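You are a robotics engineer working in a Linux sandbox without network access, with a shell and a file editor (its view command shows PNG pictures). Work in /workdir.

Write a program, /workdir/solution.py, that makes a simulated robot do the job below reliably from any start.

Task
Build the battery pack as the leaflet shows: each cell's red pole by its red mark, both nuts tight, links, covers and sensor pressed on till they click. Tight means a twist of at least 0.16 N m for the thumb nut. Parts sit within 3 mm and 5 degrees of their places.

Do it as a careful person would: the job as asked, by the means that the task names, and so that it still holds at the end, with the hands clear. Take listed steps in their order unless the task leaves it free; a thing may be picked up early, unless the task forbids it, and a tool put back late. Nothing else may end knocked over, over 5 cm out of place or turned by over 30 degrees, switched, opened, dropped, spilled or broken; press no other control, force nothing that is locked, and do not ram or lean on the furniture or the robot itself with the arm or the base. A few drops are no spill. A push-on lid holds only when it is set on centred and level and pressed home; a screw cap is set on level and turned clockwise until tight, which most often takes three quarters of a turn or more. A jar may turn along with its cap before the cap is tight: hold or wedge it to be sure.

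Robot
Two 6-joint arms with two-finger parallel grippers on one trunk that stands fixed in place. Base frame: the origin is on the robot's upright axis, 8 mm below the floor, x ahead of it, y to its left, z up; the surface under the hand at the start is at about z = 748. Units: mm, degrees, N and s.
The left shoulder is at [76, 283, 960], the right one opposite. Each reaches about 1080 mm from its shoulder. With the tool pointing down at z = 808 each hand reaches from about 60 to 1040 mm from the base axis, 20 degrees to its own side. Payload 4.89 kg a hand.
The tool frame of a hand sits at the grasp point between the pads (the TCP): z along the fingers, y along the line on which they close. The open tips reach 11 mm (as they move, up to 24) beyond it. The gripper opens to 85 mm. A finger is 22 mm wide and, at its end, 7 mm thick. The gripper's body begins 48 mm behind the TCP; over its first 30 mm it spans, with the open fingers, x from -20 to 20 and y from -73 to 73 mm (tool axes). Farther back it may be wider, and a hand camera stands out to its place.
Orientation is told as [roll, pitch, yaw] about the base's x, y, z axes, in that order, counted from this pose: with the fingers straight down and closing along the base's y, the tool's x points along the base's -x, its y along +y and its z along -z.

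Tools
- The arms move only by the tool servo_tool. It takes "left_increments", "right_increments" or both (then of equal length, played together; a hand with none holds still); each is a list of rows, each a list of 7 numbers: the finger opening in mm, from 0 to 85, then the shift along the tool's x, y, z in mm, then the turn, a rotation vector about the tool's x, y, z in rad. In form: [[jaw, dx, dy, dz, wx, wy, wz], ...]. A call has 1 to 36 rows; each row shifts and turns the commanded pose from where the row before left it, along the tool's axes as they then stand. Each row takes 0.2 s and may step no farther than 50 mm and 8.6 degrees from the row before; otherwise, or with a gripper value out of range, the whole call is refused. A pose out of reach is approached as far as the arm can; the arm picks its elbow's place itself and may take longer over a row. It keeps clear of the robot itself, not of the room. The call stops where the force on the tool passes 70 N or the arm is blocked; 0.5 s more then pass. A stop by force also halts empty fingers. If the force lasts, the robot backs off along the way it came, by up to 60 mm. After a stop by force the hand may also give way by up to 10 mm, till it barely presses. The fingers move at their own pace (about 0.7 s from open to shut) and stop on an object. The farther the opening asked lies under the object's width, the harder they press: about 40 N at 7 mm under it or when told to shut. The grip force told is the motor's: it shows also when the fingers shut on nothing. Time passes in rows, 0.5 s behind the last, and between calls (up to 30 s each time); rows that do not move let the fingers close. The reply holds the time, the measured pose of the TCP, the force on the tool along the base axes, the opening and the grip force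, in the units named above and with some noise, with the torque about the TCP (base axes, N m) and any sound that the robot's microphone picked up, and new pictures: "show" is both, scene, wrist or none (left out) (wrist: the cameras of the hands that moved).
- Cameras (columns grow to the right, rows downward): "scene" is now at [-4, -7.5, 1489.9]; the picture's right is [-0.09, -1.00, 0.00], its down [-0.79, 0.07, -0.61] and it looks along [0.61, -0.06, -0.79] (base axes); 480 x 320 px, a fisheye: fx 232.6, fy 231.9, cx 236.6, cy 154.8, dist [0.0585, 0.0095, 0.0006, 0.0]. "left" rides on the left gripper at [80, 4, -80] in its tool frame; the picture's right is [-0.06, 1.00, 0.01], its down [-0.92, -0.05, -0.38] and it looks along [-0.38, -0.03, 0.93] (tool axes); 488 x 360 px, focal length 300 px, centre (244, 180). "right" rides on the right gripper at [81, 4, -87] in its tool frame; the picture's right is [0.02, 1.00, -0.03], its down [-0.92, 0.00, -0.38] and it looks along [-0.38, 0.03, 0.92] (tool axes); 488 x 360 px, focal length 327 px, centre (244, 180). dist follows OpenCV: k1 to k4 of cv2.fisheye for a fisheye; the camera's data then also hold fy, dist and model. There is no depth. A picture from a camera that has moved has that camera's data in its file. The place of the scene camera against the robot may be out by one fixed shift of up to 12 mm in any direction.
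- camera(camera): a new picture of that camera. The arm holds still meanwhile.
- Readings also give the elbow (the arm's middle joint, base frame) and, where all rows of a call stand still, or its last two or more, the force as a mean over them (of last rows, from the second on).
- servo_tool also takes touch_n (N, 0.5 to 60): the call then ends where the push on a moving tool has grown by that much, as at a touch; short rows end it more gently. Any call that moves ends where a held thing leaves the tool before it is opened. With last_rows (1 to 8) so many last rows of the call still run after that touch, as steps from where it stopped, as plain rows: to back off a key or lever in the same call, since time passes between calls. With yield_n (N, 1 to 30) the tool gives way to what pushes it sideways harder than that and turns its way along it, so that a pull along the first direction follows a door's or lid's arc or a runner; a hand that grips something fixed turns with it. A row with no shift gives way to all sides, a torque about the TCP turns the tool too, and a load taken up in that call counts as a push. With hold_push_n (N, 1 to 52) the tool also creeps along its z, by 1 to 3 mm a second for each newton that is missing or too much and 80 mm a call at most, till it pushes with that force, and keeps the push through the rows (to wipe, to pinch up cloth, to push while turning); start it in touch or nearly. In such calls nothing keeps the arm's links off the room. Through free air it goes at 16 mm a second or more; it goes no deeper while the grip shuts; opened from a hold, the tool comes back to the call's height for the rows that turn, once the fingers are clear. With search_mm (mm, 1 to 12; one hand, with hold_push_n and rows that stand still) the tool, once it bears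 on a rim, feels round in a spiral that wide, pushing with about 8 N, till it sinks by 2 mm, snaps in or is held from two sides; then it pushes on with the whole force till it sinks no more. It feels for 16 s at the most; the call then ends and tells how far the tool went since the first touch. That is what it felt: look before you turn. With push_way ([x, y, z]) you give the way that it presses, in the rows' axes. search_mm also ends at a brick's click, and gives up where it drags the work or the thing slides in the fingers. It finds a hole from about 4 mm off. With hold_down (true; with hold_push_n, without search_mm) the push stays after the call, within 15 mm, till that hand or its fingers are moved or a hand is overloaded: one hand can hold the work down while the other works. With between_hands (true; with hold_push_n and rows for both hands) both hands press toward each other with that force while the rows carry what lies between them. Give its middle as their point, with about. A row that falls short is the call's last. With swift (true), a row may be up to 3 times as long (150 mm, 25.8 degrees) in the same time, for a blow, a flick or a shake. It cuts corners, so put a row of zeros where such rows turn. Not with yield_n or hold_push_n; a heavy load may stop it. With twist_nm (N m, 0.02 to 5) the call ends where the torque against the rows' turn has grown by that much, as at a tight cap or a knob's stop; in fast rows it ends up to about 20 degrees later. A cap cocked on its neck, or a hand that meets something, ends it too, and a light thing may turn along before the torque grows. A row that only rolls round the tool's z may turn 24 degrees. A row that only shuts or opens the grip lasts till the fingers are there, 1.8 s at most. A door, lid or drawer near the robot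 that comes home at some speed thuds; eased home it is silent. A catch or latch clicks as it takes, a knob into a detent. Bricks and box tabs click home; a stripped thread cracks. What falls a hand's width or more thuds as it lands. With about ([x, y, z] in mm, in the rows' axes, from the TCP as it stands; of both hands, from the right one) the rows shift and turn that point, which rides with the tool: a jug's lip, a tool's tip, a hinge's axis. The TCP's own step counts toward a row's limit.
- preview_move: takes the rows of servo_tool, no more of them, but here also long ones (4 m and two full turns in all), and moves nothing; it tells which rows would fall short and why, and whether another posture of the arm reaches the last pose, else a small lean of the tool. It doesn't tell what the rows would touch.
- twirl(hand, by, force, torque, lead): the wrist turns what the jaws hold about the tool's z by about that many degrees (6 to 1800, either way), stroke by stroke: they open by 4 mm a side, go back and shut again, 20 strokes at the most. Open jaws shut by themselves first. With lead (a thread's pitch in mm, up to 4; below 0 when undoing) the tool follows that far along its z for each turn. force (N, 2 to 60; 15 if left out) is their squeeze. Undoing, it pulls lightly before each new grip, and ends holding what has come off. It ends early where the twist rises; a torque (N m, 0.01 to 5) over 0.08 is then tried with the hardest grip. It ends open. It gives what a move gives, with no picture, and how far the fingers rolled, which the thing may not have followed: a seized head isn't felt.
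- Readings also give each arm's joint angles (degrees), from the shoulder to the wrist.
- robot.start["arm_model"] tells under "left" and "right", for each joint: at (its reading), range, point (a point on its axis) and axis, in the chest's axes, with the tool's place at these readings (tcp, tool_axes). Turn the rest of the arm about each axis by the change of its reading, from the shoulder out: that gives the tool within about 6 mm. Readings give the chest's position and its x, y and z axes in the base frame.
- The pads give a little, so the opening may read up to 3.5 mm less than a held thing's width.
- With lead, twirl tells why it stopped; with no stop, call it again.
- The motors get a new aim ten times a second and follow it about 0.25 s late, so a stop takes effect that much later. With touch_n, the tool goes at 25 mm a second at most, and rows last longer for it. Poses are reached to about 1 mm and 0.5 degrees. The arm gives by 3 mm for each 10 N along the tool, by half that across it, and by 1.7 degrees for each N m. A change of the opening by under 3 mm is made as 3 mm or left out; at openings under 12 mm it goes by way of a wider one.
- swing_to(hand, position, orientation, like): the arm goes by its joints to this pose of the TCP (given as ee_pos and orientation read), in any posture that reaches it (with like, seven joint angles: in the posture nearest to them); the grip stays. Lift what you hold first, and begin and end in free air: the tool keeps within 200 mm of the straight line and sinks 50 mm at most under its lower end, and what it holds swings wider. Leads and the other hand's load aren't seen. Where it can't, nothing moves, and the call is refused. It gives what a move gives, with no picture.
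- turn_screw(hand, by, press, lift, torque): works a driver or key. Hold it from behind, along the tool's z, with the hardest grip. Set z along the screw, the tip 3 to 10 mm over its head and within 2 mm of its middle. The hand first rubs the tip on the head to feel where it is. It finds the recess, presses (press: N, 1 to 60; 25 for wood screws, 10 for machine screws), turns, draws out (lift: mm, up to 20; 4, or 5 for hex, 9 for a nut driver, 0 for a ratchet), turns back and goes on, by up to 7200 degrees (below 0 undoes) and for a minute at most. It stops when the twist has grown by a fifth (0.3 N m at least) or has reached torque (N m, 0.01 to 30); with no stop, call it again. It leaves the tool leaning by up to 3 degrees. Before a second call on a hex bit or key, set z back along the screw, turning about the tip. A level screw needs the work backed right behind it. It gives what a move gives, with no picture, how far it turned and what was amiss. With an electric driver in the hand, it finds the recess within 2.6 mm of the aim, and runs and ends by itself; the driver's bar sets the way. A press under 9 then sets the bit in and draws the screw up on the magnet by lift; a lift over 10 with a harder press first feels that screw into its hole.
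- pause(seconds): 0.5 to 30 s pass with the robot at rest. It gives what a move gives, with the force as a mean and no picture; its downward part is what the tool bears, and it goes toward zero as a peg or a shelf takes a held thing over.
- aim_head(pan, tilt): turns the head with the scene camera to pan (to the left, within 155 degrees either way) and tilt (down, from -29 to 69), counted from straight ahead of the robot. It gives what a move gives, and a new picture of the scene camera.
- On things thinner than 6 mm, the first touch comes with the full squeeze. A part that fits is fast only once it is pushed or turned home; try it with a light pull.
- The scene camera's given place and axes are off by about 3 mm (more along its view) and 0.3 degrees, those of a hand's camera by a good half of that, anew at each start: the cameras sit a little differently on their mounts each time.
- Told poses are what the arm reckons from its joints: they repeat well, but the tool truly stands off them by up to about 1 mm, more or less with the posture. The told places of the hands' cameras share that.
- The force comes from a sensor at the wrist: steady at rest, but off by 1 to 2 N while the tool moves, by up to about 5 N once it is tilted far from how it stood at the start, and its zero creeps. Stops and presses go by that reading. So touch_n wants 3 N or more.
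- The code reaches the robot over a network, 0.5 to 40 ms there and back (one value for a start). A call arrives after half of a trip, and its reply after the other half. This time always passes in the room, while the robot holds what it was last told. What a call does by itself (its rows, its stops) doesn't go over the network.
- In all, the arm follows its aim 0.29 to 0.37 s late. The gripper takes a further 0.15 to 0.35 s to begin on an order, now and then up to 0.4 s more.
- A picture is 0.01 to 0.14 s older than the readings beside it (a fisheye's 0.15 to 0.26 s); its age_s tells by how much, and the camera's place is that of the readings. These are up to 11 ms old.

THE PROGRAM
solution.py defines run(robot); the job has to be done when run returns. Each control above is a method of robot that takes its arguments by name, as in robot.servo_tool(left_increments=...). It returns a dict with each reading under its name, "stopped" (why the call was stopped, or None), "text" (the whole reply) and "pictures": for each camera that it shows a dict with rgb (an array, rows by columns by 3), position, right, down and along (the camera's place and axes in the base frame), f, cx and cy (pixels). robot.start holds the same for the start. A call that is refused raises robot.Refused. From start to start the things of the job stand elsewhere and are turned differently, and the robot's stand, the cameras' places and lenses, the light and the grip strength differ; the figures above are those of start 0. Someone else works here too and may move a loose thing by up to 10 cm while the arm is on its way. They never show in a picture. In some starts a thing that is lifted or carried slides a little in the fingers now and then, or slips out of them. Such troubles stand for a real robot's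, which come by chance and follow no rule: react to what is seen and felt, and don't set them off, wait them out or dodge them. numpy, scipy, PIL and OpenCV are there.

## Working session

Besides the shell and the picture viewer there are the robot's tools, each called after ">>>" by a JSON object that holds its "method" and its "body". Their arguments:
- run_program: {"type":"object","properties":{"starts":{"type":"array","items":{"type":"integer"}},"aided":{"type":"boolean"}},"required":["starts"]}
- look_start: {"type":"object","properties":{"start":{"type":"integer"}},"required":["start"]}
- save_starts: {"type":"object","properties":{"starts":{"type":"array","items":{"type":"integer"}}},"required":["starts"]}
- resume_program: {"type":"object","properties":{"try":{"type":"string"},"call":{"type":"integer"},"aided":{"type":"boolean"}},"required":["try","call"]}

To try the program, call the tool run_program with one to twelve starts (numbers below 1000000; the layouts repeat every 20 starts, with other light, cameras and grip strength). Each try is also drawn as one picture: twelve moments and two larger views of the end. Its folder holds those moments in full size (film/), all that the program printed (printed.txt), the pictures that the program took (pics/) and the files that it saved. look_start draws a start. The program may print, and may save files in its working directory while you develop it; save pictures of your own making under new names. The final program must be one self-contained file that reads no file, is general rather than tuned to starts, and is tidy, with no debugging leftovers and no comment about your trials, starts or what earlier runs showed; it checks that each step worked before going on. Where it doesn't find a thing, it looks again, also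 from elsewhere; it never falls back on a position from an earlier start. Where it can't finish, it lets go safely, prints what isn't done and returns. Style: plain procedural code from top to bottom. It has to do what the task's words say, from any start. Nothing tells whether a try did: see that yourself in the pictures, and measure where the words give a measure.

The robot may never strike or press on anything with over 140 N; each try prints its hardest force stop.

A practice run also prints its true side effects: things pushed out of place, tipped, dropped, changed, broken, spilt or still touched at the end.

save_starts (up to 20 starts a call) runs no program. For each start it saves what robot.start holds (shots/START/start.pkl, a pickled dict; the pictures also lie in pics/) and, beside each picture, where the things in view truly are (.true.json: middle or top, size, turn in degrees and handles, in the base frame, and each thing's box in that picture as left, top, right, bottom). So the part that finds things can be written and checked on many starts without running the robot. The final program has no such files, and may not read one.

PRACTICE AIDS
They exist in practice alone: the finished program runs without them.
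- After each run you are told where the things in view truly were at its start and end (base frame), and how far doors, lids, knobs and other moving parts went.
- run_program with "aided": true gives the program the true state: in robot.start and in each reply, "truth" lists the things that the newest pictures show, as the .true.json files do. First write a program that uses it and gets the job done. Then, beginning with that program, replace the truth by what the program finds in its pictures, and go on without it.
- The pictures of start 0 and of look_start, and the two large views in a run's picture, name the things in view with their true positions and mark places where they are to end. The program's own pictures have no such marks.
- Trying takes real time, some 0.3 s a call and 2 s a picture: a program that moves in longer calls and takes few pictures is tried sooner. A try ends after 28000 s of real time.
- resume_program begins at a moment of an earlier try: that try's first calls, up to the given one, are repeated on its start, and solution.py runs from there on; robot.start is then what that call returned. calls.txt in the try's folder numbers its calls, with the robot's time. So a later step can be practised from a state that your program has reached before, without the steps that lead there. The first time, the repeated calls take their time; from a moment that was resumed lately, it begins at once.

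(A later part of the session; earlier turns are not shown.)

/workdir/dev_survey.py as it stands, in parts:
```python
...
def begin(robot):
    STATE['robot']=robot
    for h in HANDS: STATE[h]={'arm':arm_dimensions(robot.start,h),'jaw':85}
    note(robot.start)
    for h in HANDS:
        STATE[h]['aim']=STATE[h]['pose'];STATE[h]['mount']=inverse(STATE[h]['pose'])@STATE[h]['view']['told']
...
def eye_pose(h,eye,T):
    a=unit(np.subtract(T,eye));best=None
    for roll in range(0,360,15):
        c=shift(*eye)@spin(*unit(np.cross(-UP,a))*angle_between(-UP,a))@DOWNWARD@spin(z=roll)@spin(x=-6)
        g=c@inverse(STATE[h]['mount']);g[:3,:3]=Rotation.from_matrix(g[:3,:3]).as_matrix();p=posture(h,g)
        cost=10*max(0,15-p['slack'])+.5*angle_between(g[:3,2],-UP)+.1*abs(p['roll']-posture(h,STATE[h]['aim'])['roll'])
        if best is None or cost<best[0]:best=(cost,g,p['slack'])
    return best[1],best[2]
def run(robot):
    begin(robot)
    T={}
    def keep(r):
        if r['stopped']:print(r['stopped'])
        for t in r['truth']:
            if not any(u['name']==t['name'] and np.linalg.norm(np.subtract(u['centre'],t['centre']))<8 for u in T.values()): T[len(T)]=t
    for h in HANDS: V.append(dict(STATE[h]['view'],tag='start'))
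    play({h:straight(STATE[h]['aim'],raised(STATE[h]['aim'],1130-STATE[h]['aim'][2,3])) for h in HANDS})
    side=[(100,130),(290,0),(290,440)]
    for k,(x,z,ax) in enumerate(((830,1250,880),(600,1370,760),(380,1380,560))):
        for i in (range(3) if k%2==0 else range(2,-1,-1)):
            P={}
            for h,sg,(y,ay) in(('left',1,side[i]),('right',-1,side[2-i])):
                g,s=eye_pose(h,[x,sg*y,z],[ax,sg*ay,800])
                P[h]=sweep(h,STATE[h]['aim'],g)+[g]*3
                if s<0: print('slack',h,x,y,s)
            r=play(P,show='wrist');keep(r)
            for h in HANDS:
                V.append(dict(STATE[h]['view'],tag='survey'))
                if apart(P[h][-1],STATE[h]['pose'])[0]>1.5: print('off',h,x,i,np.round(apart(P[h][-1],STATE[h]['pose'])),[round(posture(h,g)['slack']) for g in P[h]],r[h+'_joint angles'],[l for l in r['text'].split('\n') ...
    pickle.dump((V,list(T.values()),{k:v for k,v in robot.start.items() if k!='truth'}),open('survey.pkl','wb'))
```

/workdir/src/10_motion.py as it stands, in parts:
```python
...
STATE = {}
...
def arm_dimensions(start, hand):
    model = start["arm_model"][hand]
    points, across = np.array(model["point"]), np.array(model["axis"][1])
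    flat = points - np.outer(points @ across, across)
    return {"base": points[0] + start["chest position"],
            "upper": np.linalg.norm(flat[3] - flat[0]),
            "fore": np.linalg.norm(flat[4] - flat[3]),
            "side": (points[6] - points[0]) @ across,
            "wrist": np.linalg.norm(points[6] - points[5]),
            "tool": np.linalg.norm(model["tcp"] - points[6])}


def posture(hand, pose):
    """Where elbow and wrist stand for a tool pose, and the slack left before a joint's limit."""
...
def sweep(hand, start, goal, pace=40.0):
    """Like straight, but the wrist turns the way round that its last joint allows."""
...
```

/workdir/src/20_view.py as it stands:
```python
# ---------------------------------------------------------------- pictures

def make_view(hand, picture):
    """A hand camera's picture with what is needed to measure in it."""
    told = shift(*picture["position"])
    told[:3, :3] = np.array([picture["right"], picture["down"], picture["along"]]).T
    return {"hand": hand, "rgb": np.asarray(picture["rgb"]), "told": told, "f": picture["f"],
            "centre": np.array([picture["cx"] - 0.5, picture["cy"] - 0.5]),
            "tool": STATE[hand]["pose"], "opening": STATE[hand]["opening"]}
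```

```bash
cd /workdir && python3 - <<'E'
s=open('src/10_motion.py').read()
s=s.replace('''np.linalg.norm(points[6] - points[5]),''','''abs((points[6] - points[5]) @ model["axis"][5]),''').replace('''np.linalg.norm(model["tcp"] - points[6])}''','''abs((model["tcp"] - points[5]) @ model["axis"][6])}''')
open('src/10_motion.py','w').write(s)
s=open('dev_survey.py').read()
s=s.replace("((830,1250,880),(600,1370,760),(380,1380,560))","((800,1210,830),(570,1330,700),(360,1360,540))").replace("[round(posture(h,g)['slack']) for g in P[h]]","min(round(posture(h,g)['slack']) for g in P[h])").replace("'head','time'))]","'head','time')) and 'allow' not in l]")
open('dev_survey.py','w').write(s)
E
cat src/10_motion.py src/20_view.py dev_survey.py > solution.py; python3 - <<'E'
from solution import *
class R: pass
for s in (3,0):
    R.start=pickle.load(open(f'shots/{s}/start.pkl','rb'));begin(R)
    print(STATE['left']['arm'],posture('left',STATE['left']['pose']),R.start['left_elbow'])
    for x,z,ax in((800,1210,830),(570,1330,700),(360,1360,540)):
        for y,ay in[(100,130),(290,0),(290,440)]:
            g,s=eye_pose('left',[x,y,z],[ax,ay,800]);print(x,y,round(s),g[:3,3].round(),g[:3,2].round(2),round(posture('left',g)['roll']),min(round(posture('left',p)['slack']) for p in sweep('left',STATE['left']['aim'],g)));STATE['left']['aim']=g
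E
```

```text
{'base': array([ 59.8, 419.9, 959.8]), 'upper': np.float64(425.00276516487236), 'fore': np.float64(392.000062777576), 'side': np.float64(-134.01293), 'wrist': np.float64(100.02491999999998), 'tool': np.float64(242.02811)} {'joints': array([[  90.88550903,  431.57775146, 1383.50351857],
       [ 455.83598766,  568.67703394, 1342.52811   ],
       [ 502.96425002,  443.22428469, 1342.52811   ],
       [ 596.6       ,  478.4       , 1342.52811   ]]), 'roll': 20.589464279410777, 'slack': np.float64(233.05922676112584)} [93.0, 424.9, 1384.1]
800 100 31 [ 818.  151. 1112.] [-0.01 -0.24 -0.97] -81 31
800 290 22 [ 818.  196. 1152.] [-0.02 -0.3  -0.95] 74 22
800 290 41 [ 817.  366. 1130.] [-0.01  0.04 -1.  ] -71 23
570 100 70 [ 632.  129. 1241.] [-0.04 -0.1  -0.99] -43 49
570 290 116 [ 612.  209. 1265.] [ 0.06 -0.21 -0.98] 57 74
570 290 115 [ 623.  348. 1250.] [ 0.01  0.04 -1.  ] -41 115
360 100 151 [ 433.  117. 1276.] [-0.   -0.03 -1.  ] -38 125
360 290 58 [ 417.  219. 1295.] [ 0.06 -0.23 -0.97] 43 58
360 290 61 [ 426.  336. 1283.] [ 0.03  0.09 -1.  ] -27 58
{'base': array([ 60.1, 419.9, 960. ]), 'upper': np.float64(425.0170500252636), 'fore': np.float64(391.9711550519283), 'side': np.float64(-133.98461999999998), 'wrist': np.float64(100.05381999999997), 'tool': np.float64(242.02104000000003)} {'joints': array([[ 180.3474551 ,  433.88437931, 1367.41192851],
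       [ 564.23835245,  478.52961456, 1302.02104   ],
       [ 579.71600293,  345.44197151, 1302.02104   ],
       [ 679.1       ,  357.        , 1302.02104   ]]), 'roll': 6.633509909930123, 'slack': np.float64(199.9658999999465)} [181.2, 427.1, 1366.9]
800 100 28 [ 819.  159. 1116.] [-0.01 -0.2  -0.98] -84 28
800 290 22 [ 820.  191. 1160.] [-0.   -0.33 -0.94] 71 22
800 290 38 [ 819.  373. 1136.] [-0.01  0.08 -1.  ] -73 23
570 100 68 [ 638.  133. 1246.] [-0.01 -0.08 -1.  ] -45 47
570 290 101 [ 627.  213. 1271.] [ 0.02 -0.28 -0.96] 42 71
570 290 113 [ 627.  353. 1256.] [ 0.03  0.07 -1.  ] -44 101
360 100 148 [ 439.  120. 1282.] [ 0.03 -0.01 -1.  ] -40 122
360 290 54 [ 422.  216. 1303.] [ 0.09 -0.25 -0.96] 40 54
360 290 60 [ 432.  340. 1289.] [ 0.05  0.12 -0.99] -30 54
```

```bash
cd /workdir && ls src runs && tail -5 solution.py | cut -c1-150
```

```text
runs:
002_start1
003_start0
004_start0
005_start0
007_start0
008_start0
008_start8
009_start3
010_start3

src:
10_motion.py
20_view.py
            r=play(P,show='wrist');keep(r)
            for h in HANDS:
                V.append(dict(STATE[h]['view'],tag='survey'))
                if apart(P[h][-1],STATE[h]['pose'])[0]>1.5: print('off',h,x,i,np.round(apart(P[h][-1],STATE[h]['pose'])),min(round(posture(h,g)['slack
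    pickle.dump((V,list(T.values()),{k:v for k,v in robot.start.items() if k!='truth'}),open('survey.pkl','wb'))
```

>>> {"method": "run_program", "body": {"starts": [0,1,2,3,4,5,6,7,8,9,10,11], "aided": true}}

```text
start 0: the program ran to its end; ended at 40 s after 10 calls; force stops 0; side effects: none; picture: runs/011_start0/film.png
truly, at the start (base frame, mm): prismatic cell middle [713.0, 130.0, 793.0], turned -71.0 degrees; prismatic cell middle [473.0, 89.0, 793.0], turned -116.0 degrees; prismatic cell middle [702.0, 271.0, 793.0], turned 66.0 degrees; prismatic cell middle [607.0, 364.0, 793.0], turned 93.0 degrees; heat barrier middle [773.0, 305.0, 783.0], turned -86.0 degrees; heat barrier middle [776.0, 261.0, 783.0], turned -86.0 degrees; heat barrier middle [779.0, 217.0, 783.0], turned -86.0 degrees; top frame middle [581.0, -174.0, 751.0], turned -105.0 degrees; thumb nut middle [679.0, -181.0, 755.0], turned -115.0 degrees; thumb nut middle [782.0, -239.0, 755.0], turned 26.0 degrees; cell link middle [771.0, -99.0, 755.0], turned -91.0 degrees; cell link middle [834.0, -200.0, 755.0], turned 140.0 degrees; cell link middle [911.0, -336.0, 755.0], turned 111.0 degrees; pole cover middle [807.0, -370.0, 756.0], turned 135.0 degrees; temperature sensor middle [868.0, -28.0, 754.0], turned -58.0 degrees; paper towel roll middle [638.0, -437.0, 863.0], turned -131.0 degrees
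truly, at the end (base frame, mm): prismatic cell middle [713.0, 130.0, 793.0], turned -71.0 degrees; prismatic cell middle [473.0, 89.0, 793.0], turned -116.0 degrees; prismatic cell middle [702.0, 271.0, 793.0], turned 66.0 degrees; prismatic cell middle [607.0, 364.0, 793.0], turned 93.0 degrees; heat barrier middle [773.0, 305.0, 783.0], turned -86.0 degrees; heat barrier middle [776.0, 261.0, 783.0], turned -86.0 degrees; heat barrier middle [779.0, 217.0, 783.0], turned -86.0 degrees; top frame middle [581.0, -174.0, 751.0], turned -105.0 degrees; thumb nut middle [679.0, -181.0, 755.0], turned -115.0 degrees; thumb nut middle [782.0, -239.0, 755.0], turned 26.0 degrees; cell link middle [771.0, -99.0, 755.0], turned -91.0 degrees; cell link middle [834.0, -200.0, 755.0], turned 140.0 degrees; cell link middle [911.0, -336.0, 755.0], turned 111.0 degrees; pole cover middle [807.0, -370.0, 756.0], turned 135.0 degrees; pole cover middle [848.0, -436.0, 756.0], turned 73.0 degrees; temperature sensor middle [868.0, -28.0, 754.0], turned -58.0 degrees

start 1: the program ran to its end; ended at 38 s after 10 calls; force stops 0; side effects: none; picture: runs/011_start1/film.png
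truly, at the start (base frame, mm): prismatic cell middle [495.0, 101.0, 773.0], turned 120.0 degrees; prismatic cell middle [640.0, 245.0, 773.0], turned -154.0 degrees; prismatic cell middle [574.0, 218.0, 773.0], turned 62.0 degrees; prismatic cell middle [719.0, 415.0, 773.0], turned 102.0 degrees; heat barrier middle [733.0, 331.0, 764.0], turned -86.0 degrees; heat barrier middle [736.0, 291.0, 764.0], turned -86.0 degrees; heat barrier middle [738.0, 247.0, 764.0], turned -86.0 degrees; top frame middle [565.0, -300.0, 733.0], turned -78.0 degrees; thumb nut middle [756.0, -153.0, 737.0], turned -56.0 degrees; thumb nut middle [719.0, -288.0, 737.0], turned 11.0 degrees; cell link middle [814.0, -352.0, 737.0], turned -131.0 degrees; cell link middle [869.0, -129.0, 737.0], turned -56.0 degrees; cell link middle [824.0, -273.0, 737.0], turned -45.0 degrees; pole cover middle [733.0, -74.0, 738.0], turned -62.0 degrees; pole cover middle [734.0, -196.0, 738.0], turned -57.0 degrees; temperature sensor middle [765.0, 41.0, 736.0], turned -179.0 degrees
truly, at the end (base frame, mm): prismatic cell middle [495.0, 101.0, 773.0], turned 120.0 degrees; prismatic cell middle [640.0, 245.0, 773.0], turned -154.0 degrees; prismatic cell middle [574.0, 218.0, 773.0], turned 62.0 degrees; prismatic cell middle [719.0, 415.0, 773.0], turned 102.0 degrees; heat barrier middle [733.0, 331.0, 764.0], turned -86.0 degrees; heat barrier middle [736.0, 291.0, 764.0], turned -86.0 degrees; heat barrier middle [738.0, 247.0, 764.0], turned -86.0 degrees; top frame middle [565.0, -300.0, 733.0], turned -78.0 degrees; thumb nut middle [756.0, -153.0, 737.0], turned -56.0 degrees; thumb nut middle [719.0, -288.0, 737.0], turned 11.0 degrees; cell link middle [814.0, -352.0, 737.0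], turned -131.0 degrees; cell link middle [869.0, -129.0, 737.0], turned -56.0 degrees; cell link middle [824.0, -273.0, 737.0], turned -45.0 degrees; pole cover middle [733.0, -74.0, 738.0], turned -62.0 degrees; pole cover middle [734.0, -196.0, 738.0], turned -57.0 degrees; temperature sensor middle [765.0, 41.0, 736.0], turned -179.0 degrees

start 2: the program ran to its end; ended at 39 s after 10 calls; force stops 0; side effects: none; picture: runs/011_start2/film.png
truly, at the start (base frame, mm): prismatic cell middle [470.0, 86.0, 793.0], turned 96.0 degrees; prismatic cell middle [455.0, 162.0, 793.0], turned -132.0 degrees; prismatic cell middle [589.0, 333.0, 793.0], turned 134.0 degrees; prismatic cell middle [448.0, 352.0, 793.0], turned 125.0 degrees; heat barrier middle [711.0, 328.0, 783.0], turned -84.0 degrees; heat barrier middle [715.0, 283.0, 783.0], turned -84.0 degrees; heat barrier middle [720.0, 238.0, 783.0], turned -84.0 degrees; top frame middle [512.0, -174.0, 750.0], turned -96.0 degrees; thumb nut middle [729.0, -128.0, 755.0], turned -123.0 degrees; thumb nut middle [708.0, -274.0, 755.0], turned -5.0 degrees; cell link middle [839.0, -163.0, 754.0], turned 174.0 degrees; cell link middle [843.0, -288.0, 754.0], turned 2.0 degrees; cell link middle [860.0, -350.0, 754.0], turned 78.0 degrees; pole cover middle [752.0, -288.0, 755.0], turned -78.0 degrees; pole cover middle [810.0, -447.0, 755.0], turned -15.0 degrees; temperature sensor middle [764.0, 57.0, 753.0], turned 6.0 degrees
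truly, at the end (base frame, mm): prismatic cell middle [470.0, 86.0, 793.0], turned 96.0 degrees; prismatic cell middle [455.0, 162.0, 793.0], turned -132.0 degrees; prismatic cell middle [589.0, 333.0, 793.0], turned 134.0 degrees; prismatic cell middle [448.0, 352.0, 793.0], turned 125.0 degrees; heat barrier middle [711.0, 328.0, 783.0], turned -84.0 degrees; heat barrier middle [715.0, 283.0, 783.0], turned -84.0 degrees; heat barrier middle [720.0, 238.0, 783.0], turned -84.0 degrees; top frame middle [512.0, -174.0, 750.0], turned -96.0 degrees; thumb nut middle [729.0, -128.0, 755.0], turned -123.0 degrees; thumb nut middle [708.0, -274.0, 755.0], turned -5.0 degrees; cell link middle [839.0, -163.0, 754.0], turned 174.0 degrees; cell link middle [860.0, -350.0, 754.0], turned 78.0 degrees; pole cover middle [752.0, -288.0, 755.0], turned -78.0 degrees; pole cover middle [810.0, -447.0, 755.0], turned -15.0 degrees; temperature sensor middle [764.0, 57.0, 753.0], turned 6.0 degrees

start 3: the program ran to its end; ended at 43 s after 10 calls; force stops 0; side effects: none; picture: runs/011_start3/film.png
truly, at the start (base frame, mm): prismatic cell middle [476.0, 239.0, 783.0], turned -113.0 degrees; prismatic cell middle [544.0, 334.0, 783.0], turned -29.0 degrees; prismatic cell middle [430.0, 351.0, 783.0], turned 39.0 degrees; prismatic cell middle [520.0, 463.0, 783.0], turned -114.0 degrees; heat barrier middle [650.0, 440.0, 774.0], turned -86.0 degrees; heat barrier middle [653.0, 396.0, 774.0], turned -86.0 degrees; heat barrier middle [657.0, 353.0, 774.0], turned -86.0 degrees; top frame middle [488.0, -120.0, 742.0], turned -71.0 degrees; thumb nut middle [677.0, -55.0, 746.0], turned 144.0 degrees; thumb nut middle [822.0, -126.0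, 746.0], turned -26.0 degrees; cell link middle [776.0, 52.0, 746.0], turned -94.0 degrees; cell link middle [753.0, -92.0, 746.0], turned -159.0 degrees; cell link middle [665.0, -134.0, 746.0], turned -166.0 degrees; pole cover middle [750.0, -174.0, 747.0], turned -163.0 degrees; pole cover middle [797.0, -228.0, 747.0], turned 28.0 degrees; temperature sensor middle [624.0, -28.0, 745.0], turned -96.0 degrees
truly, at the end (base frame, mm): prismatic cell middle [476.0, 239.0, 783.0], turned -113.0 degrees; prismatic cell middle [544.0, 334.0, 783.0], turned -29.0 degrees; prismatic cell middle [430.0, 351.0, 783.0], turned 39.0 degrees; prismatic cell middle [520.0, 463.0, 783.0], turned -114.0 degrees; heat barrier middle [650.0, 440.0, 774.0], turned -86.0 degrees; heat barrier middle [653.0, 396.0, 774.0], turned -86.0 degrees; heat barrier middle [657.0, 353.0, 774.0], turned -86.0 degrees; top frame middle [488.0, -120.0, 742.0], turned -71.0 degrees; thumb nut middle [677.0, -55.0, 746.0], turned 144.0 degrees; thumb nut middle [822.0, -126.0, 746.0], turned -26.0 degrees; cell link middle [776.0, 52.0, 746.0], turned -94.0 degrees; cell link middle [753.0, -92.0, 746.0], turned -159.0 degrees; cell link middle [665.0, -134.0, 746.0], turned -166.0 degrees; pole cover middle [750.0, -174.0, 747.0], turned -163.0 degrees; pole cover middle [797.0, -228.0, 747.0], turned 28.0 degrees; temperature sensor middle [624.0, -28.0, 745.0], turned -96.0 degrees

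start 4: the program ran to its end; ended at 40 s after 10 calls; force stops 0; side effects: none; picture: runs/011_start4/film.png
truly, at the start (base frame, mm): prismatic cell middle [622.0, 100.0, 785.0], turned 111.0 degrees; prismatic cell middle [722.0, 60.0, 785.0], turned 172.0 degrees; prismatic cell middle [611.0, 217.0, 785.0], turned -71.0 degrees; prismatic cell middle [686.0, 388.0, 785.0], turned 50.0 degrees; heat barrier middle [819.0, 198.0, 776.0], turned -95.0 degrees; heat barrier middle [815.0, 155.0, 776.0], turned -95.0 degrees; heat barrier middle [811.0, 114.0, 776.0], turned -95.0 degrees; top frame middle [547.0, -280.0, 745.0], turned -107.0 degrees; thumb nut middle [693.0, -256.0, 749.0], turned -115.0 degrees; thumb nut middle [798.0, -278.0, 749.0], turned 130.0 degrees; cell link middle [864.0, -286.0, 749.0], turned 23.0 degrees; cell link middle [869.0, -380.0, 749.0], turned -5.0 degrees; cell link middle [790.0, -502.0, 749.0], turned -107.0 degrees; pole cover middle [750.0, -424.0, 750.0], turned 102.0 degrees; pole cover middle [893.0, -434.0, 750.0], turned 60.0 degrees; temperature sensor middle [859.0, -87.0, 748.0], turned 25.0 degrees
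truly, at the end (base frame, mm): prismatic cell middle [622.0, 100.0, 785.0], turned 111.0 degrees; prismatic cell middle [722.0, 60.0, 785.0], turned 172.0 degrees; prismatic cell middle [611.0, 217.0, 785.0], turned -71.0 degrees; prismatic cell middle [686.0, 388.0, 785.0], turned 50.0 degrees; heat barrier middle [819.0, 198.0, 776.0], turned -95.0 degrees; heat barrier middle [815.0, 155.0, 776.0], turned -95.0 degrees; heat barrier middle [811.0, 114.0, 776.0], turned -95.0 degrees; top frame middle [547.0, -280.0, 745.0], turned -107.0 degrees; thumb nut middle [693.0, -256.0, 749.0], turned -115.0 degrees; thumb nut middle [798.0, -278.0, 749.0], turned 130.0 degrees; cell link middle [864.0, -286.0, 749.0], turned 23.0 degrees; cell link middle [869.0, -380.0, 749.0], turned -5.0 degrees; cell link middle [790.0, -502.0, 749.0], turned -107.0 degrees; pole cover middle [750.0, -424.0, 750.0], turned 102.0 degrees; pole cover middle [893.0, -434.0, 750.0], turned 60.0 degrees; temperature sensor middle [859.0, -87.0, 748.0], turned 25.0 degrees

start 5: the program ran to its end; ended at 41 s after 10 calls; force stops 0; side effects: none; picture: runs/011_start5/film.png
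truly, at the start (base frame, mm): prismatic cell middle [701.0, 141.0, 774.0], turned 110.0 degrees; prismatic cell middle [531.0, 391.0, 774.0], turned -114.0 degrees; prismatic cell middle [527.0, 314.0, 774.0], turned 58.0 degrees; prismatic cell middle [572.0, 459.0, 774.0], turned -153.0 degrees; heat barrier middle [696.0, 374.0, 765.0], turned -86.0 degrees; heat barrier middle [699.0, 331.0, 765.0], turned -86.0 degrees; heat barrier middle [702.0, 288.0, 765.0], turned -86.0 degrees; top frame middle [501.0, -127.0, 733.0], turned -66.0 degrees; thumb nut middle [601.0, -129.0, 738.0], turned -45.0 degrees; thumb nut middle [799.0, -245.0, 738.0], turned -153.0 degrees; cell link middle [766.0, -71.0, 737.0], turned 74.0 degrees; cell link middle [832.0, -97.0, 737.0], turned -110.0 degrees; cell link middle [743.0, -182.0, 737.0], turned -76.0 degrees; pole cover middle [727.0, -129.0, 738.0], turned 166.0 degrees; pole cover middle [762.0, -272.0, 738.0], turned -149.0 degrees; temperature sensor middle [794.0, -9.0, 736.0], turned -99.0 degrees
truly, at the end (base frame, mm): prismatic cell middle [701.0, 141.0, 774.0], turned 110.0 degrees; prismatic cell middle [531.0, 391.0, 774.0], turned -114.0 degrees; prismatic cell middle [527.0, 314.0, 774.0], turned 58.0 degrees; prismatic cell middle [572.0, 459.0, 774.0], turned -153.0 degrees; heat barrier middle [696.0, 374.0, 765.0], turned -86.0 degrees; heat barrier middle [699.0, 331.0, 765.0], turned -86.0 degrees; heat barrier middle [702.0, 288.0, 765.0], turned -86.0 degrees; top frame middle [501.0, -127.0, 733.0], turned -66.0 degrees; thumb nut middle [601.0, -129.0, 738.0], turned -45.0 degrees; thumb nut middle [799.0, -245.0, 738.0], turned -153.0 degrees; cell link middle [766.0, -71.0, 737.0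], turned 74.0 degrees; cell link middle [832.0, -97.0, 737.0], turned -110.0 degrees; cell link middle [743.0, -182.0, 737.0], turned -76.0 degrees; pole cover middle [727.0, -129.0, 738.0], turned 166.0 degrees; pole cover middle [762.0, -272.0, 738.0], turned -149.0 degrees; temperature sensor middle [794.0, -9.0, 736.0], turned -99.0 degrees

start 6: the program ran to its end; ended at 40 s after 10 calls; force stops 0; side effects: none; picture: runs/011_start6/film.png
truly, at the start (base frame, mm): prismatic cell middle [718.0, 179.0, 790.0], turned -20.0 degrees; prismatic cell middle [773.0, 167.0, 790.0], turned 150.0 degrees; prismatic cell middle [558.0, 204.0, 790.0], turned 83.0 degrees; prismatic cell middle [671.0, 330.0, 790.0], turned -2.0 degrees; heat barrier middle [860.0, 313.0, 780.0], turned -94.0 degrees; heat barrier middle [857.0, 271.0, 780.0], turned -94.0 degrees; heat barrier middle [854.0, 228.0, 780.0], turned -94.0 degrees; top frame middle [624.0, -222.0, 750.0], turned -73.0 degrees; thumb nut middle [902.0, -278.0, 754.0], turned -88.0 degrees; cell link middle [928.0, -343.0, 753.0], turned -60.0 degrees; cell link middle [823.0, -42.0, 753.0], turned -63.0 degrees; cell link middle [747.0, -309.0, 753.0], turned -158.0 degrees; pole cover middle [883.0, -238.0, 754.0], turned -25.0 degrees; pole cover middle [838.0, -143.0, 754.0], turned -47.0 degrees; temperature sensor middle [863.0, -61.0, 766.0], turned -94.0 degrees; paper towel roll middle [817.0, 521.0, 862.0], turned 140.0 degrees
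truly, at the end (base frame, mm): prismatic cell middle [718.0, 179.0, 790.0], turned -20.0 degrees; prismatic cell middle [773.0, 167.0, 790.0], turned 150.0 degrees; prismatic cell middle [558.0, 204.0, 790.0], turned 83.0 degrees; prismatic cell middle [671.0, 330.0, 790.0], turned -2.0 degrees; heat barrier middle [860.0, 313.0, 780.0], turned -94.0 degrees; heat barrier middle [857.0, 271.0, 780.0], turned -94.0 degrees; heat barrier middle [854.0, 228.0, 780.0], turned -94.0 degrees; top frame middle [624.0, -222.0, 750.0], turned -73.0 degrees; thumb nut middle [902.0, -278.0, 754.0], turned -88.0 degrees; thumb nut middle [856.0, -436.0, 754.0], turned 37.0 degrees; cell link middle [928.0, -343.0, 753.0], turned -60.0 degrees; cell link middle [823.0, -42.0, 753.0], turned -63.0 degrees; cell link middle [747.0, -309.0, 753.0], turned -158.0 degrees; pole cover middle [883.0, -238.0, 754.0], turned -25.0 degrees; pole cover middle [838.0, -143.0, 754.0], turned -47.0 degrees; temperature sensor middle [863.0, -61.0, 766.0], turned -94.0 degrees

start 7: the program ran to its end; ended at 41 s after 10 calls; force stops 0; side effects: none; picture: runs/011_start7/film.png
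truly, at the start (base frame, mm): prismatic cell middle [535.0, 69.0, 775.0], turned 19.0 degrees; prismatic cell middle [620.0, 267.0, 775.0], turned -62.0 degrees; prismatic cell middle [573.0, 294.0, 775.0], turned 137.0 degrees; prismatic cell middle [623.0, 507.0, 775.0], turned -140.0 degrees; heat barrier middle [758.0, 395.0, 766.0], turned -87.0 degrees; heat barrier middle [760.0, 355.0, 766.0], turned -87.0 degrees; heat barrier middle [763.0, 313.0, 766.0], turned -87.0 degrees; top frame middle [539.0, -162.0, 735.0], turned -51.0 degrees; thumb nut middle [690.0, -46.0, 739.0], turned -124.0 degrees; thumb nut middle [813.0, -212.0, 739.0], turned 30.0 degrees; cell link middle [799.0, -94.0, 739.0], turned 32.0 degrees; cell link middle [826.0, -150.0, 739.0], turned -50.0 degrees; cell link middle [744.0, -144.0, 739.0], turned 48.0 degrees; pole cover middle [859.0, -254.0, 740.0], turned -176.0 degrees; pole cover middle [712.0, -206.0, 740.0], turned -137.0 degrees; temperature sensor middle [779.0, -42.0, 738.0], turned 58.0 degrees
truly, at the end (base frame, mm): prismatic cell middle [535.0, 69.0, 775.0], turned 19.0 degrees; prismatic cell middle [620.0, 267.0, 775.0], turned -62.0 degrees; prismatic cell middle [573.0, 294.0, 775.0], turned 137.0 degrees; prismatic cell middle [623.0, 507.0, 775.0], turned -140.0 degrees; heat barrier middle [758.0, 395.0, 766.0], turned -87.0 degrees; heat barrier middle [760.0, 355.0, 766.0], turned -87.0 degrees; heat barrier middle [763.0, 313.0, 766.0], turned -87.0 degrees; top frame middle [539.0, -162.0, 735.0], turned -51.0 degrees; thumb nut middle [690.0, -46.0, 739.0], turned -124.0 degrees; thumb nut middle [813.0, -212.0, 739.0], turned 30.0 degrees; cell link middle [799.0, -94.0, 739.0], turned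 32.0 degrees; cell link middle [826.0, -150.0, 739.0], turned -50.0 degrees; cell link middle [744.0, -144.0, 739.0], turned 48.0 degrees; pole cover middle [859.0, -254.0, 740.0], turned -176.0 degrees; pole cover middle [712.0, -206.0, 740.0], turned -137.0 degrees; temperature sensor middle [779.0, -42.0, 738.0], turned 58.0 degrees

start 8: the program ran to its end; ended at 37 s after 10 calls; force stops 0; side effects: none; picture: runs/011_start8/film.png
truly, at the start (base frame, mm): prismatic cell middle [950.0, -94.0, 779.0], turned 74.0 degrees; prismatic cell middle [782.0, -40.0, 779.0], turned 164.0 degrees; prismatic cell middle [1002.0, -228.0, 779.0], turned 79.0 degrees; prismatic cell middle [897.0, -296.0, 779.0], turned 12.0 degrees; heat barrier middle [769.0, -249.0, 769.0], turned 95.0 degrees; heat barrier middle [766.0, -205.0, 769.0], turned 95.0 degrees; heat barrier middle [762.0, -161.0, 769.0], turned 95.0 degrees; top frame middle [891.0, 302.0, 746.0], turned 108.0 degrees; thumb nut middle [774.0, 222.0, 741.0], turned -121.0 degrees; thumb nut middle [661.0, 97.0, 741.0], turned 65.0 degrees; cell link middle [634.0, 163.0, 740.0], turned 1.0 degrees; cell link middle [757.0, 352.0, 740.0], turned -139.0 degrees; cell link middle [584.0, 378.0, 740.0], turned -23.0 degrees; pole cover middle [738.0, 217.0, 743.0], turned 75.0 degrees; pole cover middle [677.0, 289.0, 741.0], turned -29.0 degrees; temperature sensor middle [708.0, 88.0, 744.0], turned -118.0 degrees
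truly, at the end (base frame, mm): prismatic cell middle [950.0, -94.0, 779.0], turned 74.0 degrees; prismatic cell middle [782.0, -40.0, 779.0], turned 164.0 degrees; prismatic cell middle [1002.0, -228.0, 779.0], turned 79.0 degrees; prismatic cell middle [897.0, -296.0, 779.0], turned 12.0 degrees; heat barrier middle [769.0, -249.0, 769.0], turned 95.0 degrees; heat barrier middle [766.0, -205.0, 769.0], turned 95.0 degrees; heat barrier middle [762.0, -161.0, 769.0], turned 95.0 degrees; top frame middle [891.0, 302.0, 746.0], turned 108.0 degrees; thumb nut middle [774.0, 222.0, 741.0], turned -121.0 degrees; thumb nut middle [661.0, 97.0, 741.0], turned 65.0 degrees; cell link middle [634.0, 163.0, 740.0], turned 1.0 degrees; cell link middle [757.0, 352.0, 740.0], turned -139.0 degrees; cell link middle [584.0, 378.0, 740.0], turned -23.0 degrees; pole cover middle [738.0, 217.0, 743.0], turned 75.0 degrees; pole cover middle [677.0, 289.0, 741.0], turned -29.0 degrees; temperature sensor middle [708.0, 88.0, 744.0], turned -118.0 degrees

start 9: the program ran to its end; ended at 40 s after 10 calls; force stops 0; side effects: none; picture: runs/011_start9/film.png
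truly, at the start (base frame, mm): prismatic cell middle [606.0, 115.0, 790.0], turned -158.0 degrees; prismatic cell middle [804.0, 46.0, 790.0], turned -77.0 degrees; prismatic cell middle [692.0, 181.0, 790.0], turned -134.0 degrees; prismatic cell middle [686.0, 262.0, 790.0], turned 104.0 degrees; heat barrier middle [835.0, 231.0, 780.0], turned -96.0 degrees; heat barrier middle [831.0, 191.0, 780.0], turned -96.0 degrees; heat barrier middle [826.0, 147.0, 780.0], turned -96.0 degrees; top frame middle [657.0, -345.0, 763.0], turned -101.0 degrees; thumb nut middle [772.0, -149.0, 754.0], turned 116.0 degrees; thumb nut middle [850.0, -181.0, 754.0], turned 133.0 degrees; cell link middle [764.0, -278.0, 753.0], turned -47.0 degrees; cell link middle [808.0, -402.0, 753.0], turned -91.0 degrees; cell link middle [958.0, -323.0, 753.0], turned -98.0 degrees; pole cover middle [835.0, -323.0, 756.0], turned -75.0 degrees; pole cover middle [723.0, -424.0, 754.0], turned -72.0 degrees; temperature sensor middle [766.0, -31.0, 752.0], turned -125.0 degrees
truly, at the end (base frame, mm): prismatic cell middle [606.0, 115.0, 790.0], turned -158.0 degrees; prismatic cell middle [804.0, 46.0, 790.0], turned -77.0 degrees; prismatic cell middle [692.0, 181.0, 790.0], turned -134.0 degrees; prismatic cell middle [686.0, 262.0, 790.0], turned 104.0 degrees; heat barrier middle [835.0, 231.0, 780.0], turned -96.0 degrees; heat barrier middle [831.0, 191.0, 780.0], turned -96.0 degrees; heat barrier middle [826.0, 147.0, 780.0], turned -96.0 degrees; top frame middle [657.0, -345.0, 763.0], turned -101.0 degrees; thumb nut middle [772.0, -149.0, 754.0], turned 116.0 degrees; thumb nut middle [850.0, -181.0, 754.0], turned 133.0 degrees; cell link middle [764.0, -278.0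, 753.0], turned -47.0 degrees; cell link middle [808.0, -402.0, 753.0], turned -91.0 degrees; cell link middle [958.0, -323.0, 753.0], turned -98.0 degrees; pole cover middle [835.0, -323.0, 756.0], turned -75.0 degrees; pole cover middle [723.0, -424.0, 754.0], turned -72.0 degrees; temperature sensor middle [766.0, -31.0, 752.0], turned -125.0 degrees

start 10: the program ran to its end; ended at 40 s after 10 calls; force stops 0; side effects: none; picture: runs/011_start10/film.png
truly, at the start (base frame, mm): prismatic cell middle [617.0, 77.0, 786.0], turned -84.0 degrees; prismatic cell middle [619.0, 162.0, 786.0], turned -23.0 degrees; prismatic cell middle [555.0, 213.0, 786.0], turned 18.0 degrees; prismatic cell middle [638.0, 345.0, 786.0], turned -126.0 degrees; heat barrier middle [815.0, 316.0, 777.0], turned -87.0 degrees; heat barrier middle [817.0, 273.0, 777.0], turned -87.0 degrees; heat barrier middle [820.0, 231.0, 777.0], turned -87.0 degrees; top frame middle [618.0, -224.0, 746.0], turned -73.0 degrees; thumb nut middle [733.0, -178.0, 750.0], turned -11.0 degrees; thumb nut middle [826.0, -158.0, 750.0], turned -99.0 degrees; cell link middle [918.0, -94.0, 750.0], turned 97.0 degrees; cell link middle [846.0, -200.0, 750.0], turned 21.0 degrees; cell link middle [930.0, -417.0, 750.0], turned -131.0 degrees; pole cover middle [818.0, -331.0, 750.0], turned -100.0 degrees; pole cover middle [762.0, -431.0, 750.0], turned 162.0 degrees; temperature sensor middle [837.0, -6.0, 749.0], turned 67.0 degrees
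truly, at the end (base frame, mm): prismatic cell middle [617.0, 77.0, 786.0], turned -84.0 degrees; prismatic cell middle [619.0, 162.0, 786.0], turned -23.0 degrees; prismatic cell middle [555.0, 213.0, 786.0], turned 18.0 degrees; prismatic cell middle [638.0, 345.0, 786.0], turned -126.0 degrees; heat barrier middle [815.0, 316.0, 777.0], turned -87.0 degrees; heat barrier middle [817.0, 273.0, 777.0], turned -87.0 degrees; heat barrier middle [820.0, 231.0, 777.0], turned -87.0 degrees; top frame middle [618.0, -224.0, 746.0], turned -73.0 degrees; thumb nut middle [733.0, -178.0, 750.0], turned -11.0 degrees; thumb nut middle [826.0, -158.0, 750.0], turned -99.0 degrees; cell link middle [918.0, -94.0, 750.0], turned 97.0 degrees; cell link middle [846.0, -200.0, 750.0], turned 21.0 degrees; cell link middle [930.0, -417.0, 750.0], turned -131.0 degrees; pole cover middle [818.0, -331.0, 750.0], turned -100.0 degrees; pole cover middle [762.0, -431.0, 750.0], turned 162.0 degrees; temperature sensor middle [837.0, -6.0, 749.0], turned 67.0 degrees

start 11: the program ran to its end; ended at 41 s after 10 calls; force stops 0; side effects: none; picture: runs/011_start11/film.png
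truly, at the start (base frame, mm): prismatic cell middle [452.0, 90.0, 785.0], turned -108.0 degrees; prismatic cell middle [594.0, 173.0, 785.0], turned 27.0 degrees; prismatic cell middle [476.0, 196.0, 785.0], turned 99.0 degrees; prismatic cell middle [408.0, 267.0, 785.0], turned 14.0 degrees; heat barrier middle [642.0, 340.0, 776.0], turned -87.0 degrees; heat barrier middle [645.0, 295.0, 776.0], turned -87.0 degrees; heat barrier middle [648.0, 251.0, 776.0], turned -87.0 degrees; top frame middle [473.0, -261.0, 743.0], turned -76.0 degrees; thumb nut middle [478.0, -56.0, 747.0], turned 13.0 degrees; thumb nut middle [700.0, -219.0, 747.0], turned 118.0 degrees; cell link middle [677.0, -148.0, 747.0], turned -128.0 degrees; cell link middle [742.0, -181.0, 748.0], turned -85.0 degrees; cell link middle [786.0, -237.0, 747.0], turned -82.0 degrees; pole cover middle [620.0, -332.0, 748.0], turned 13.0 degrees; pole cover middle [684.0, -383.0, 748.0], turned -9.0 degrees; temperature sensor middle [636.0, -25.0, 746.0], turned -102.0 degrees
truly, at the end (base frame, mm): prismatic cell middle [452.0, 90.0, 785.0], turned -108.0 degrees; prismatic cell middle [594.0, 173.0, 785.0], turned 27.0 degrees; prismatic cell middle [476.0, 196.0, 785.0], turned 99.0 degrees; prismatic cell middle [408.0, 267.0, 785.0], turned 14.0 degrees; heat barrier middle [642.0, 340.0, 776.0], turned -87.0 degrees; heat barrier middle [645.0, 295.0, 776.0], turned -87.0 degrees; heat barrier middle [648.0, 251.0, 776.0], turned -87.0 degrees; top frame middle [473.0, -261.0, 743.0], turned -76.0 degrees; thumb nut middle [478.0, -56.0, 747.0], turned 13.0 degrees; thumb nut middle [700.0, -219.0, 747.0], turned 118.0 degrees; cell link middle [677.0, -148.0, 747.0], turned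 -128.0 degrees; cell link middle [742.0, -181.0, 748.0], turned -85.0 degrees; cell link middle [786.0, -237.0, 747.0], turned -82.0 degrees; pole cover middle [620.0, -332.0, 748.0], turned 13.0 degrees; pole cover middle [684.0, -383.0, 748.0], turned -9.0 degrees; temperature sensor middle [636.0, -25.0, 746.0], turned -102.0 degrees
```

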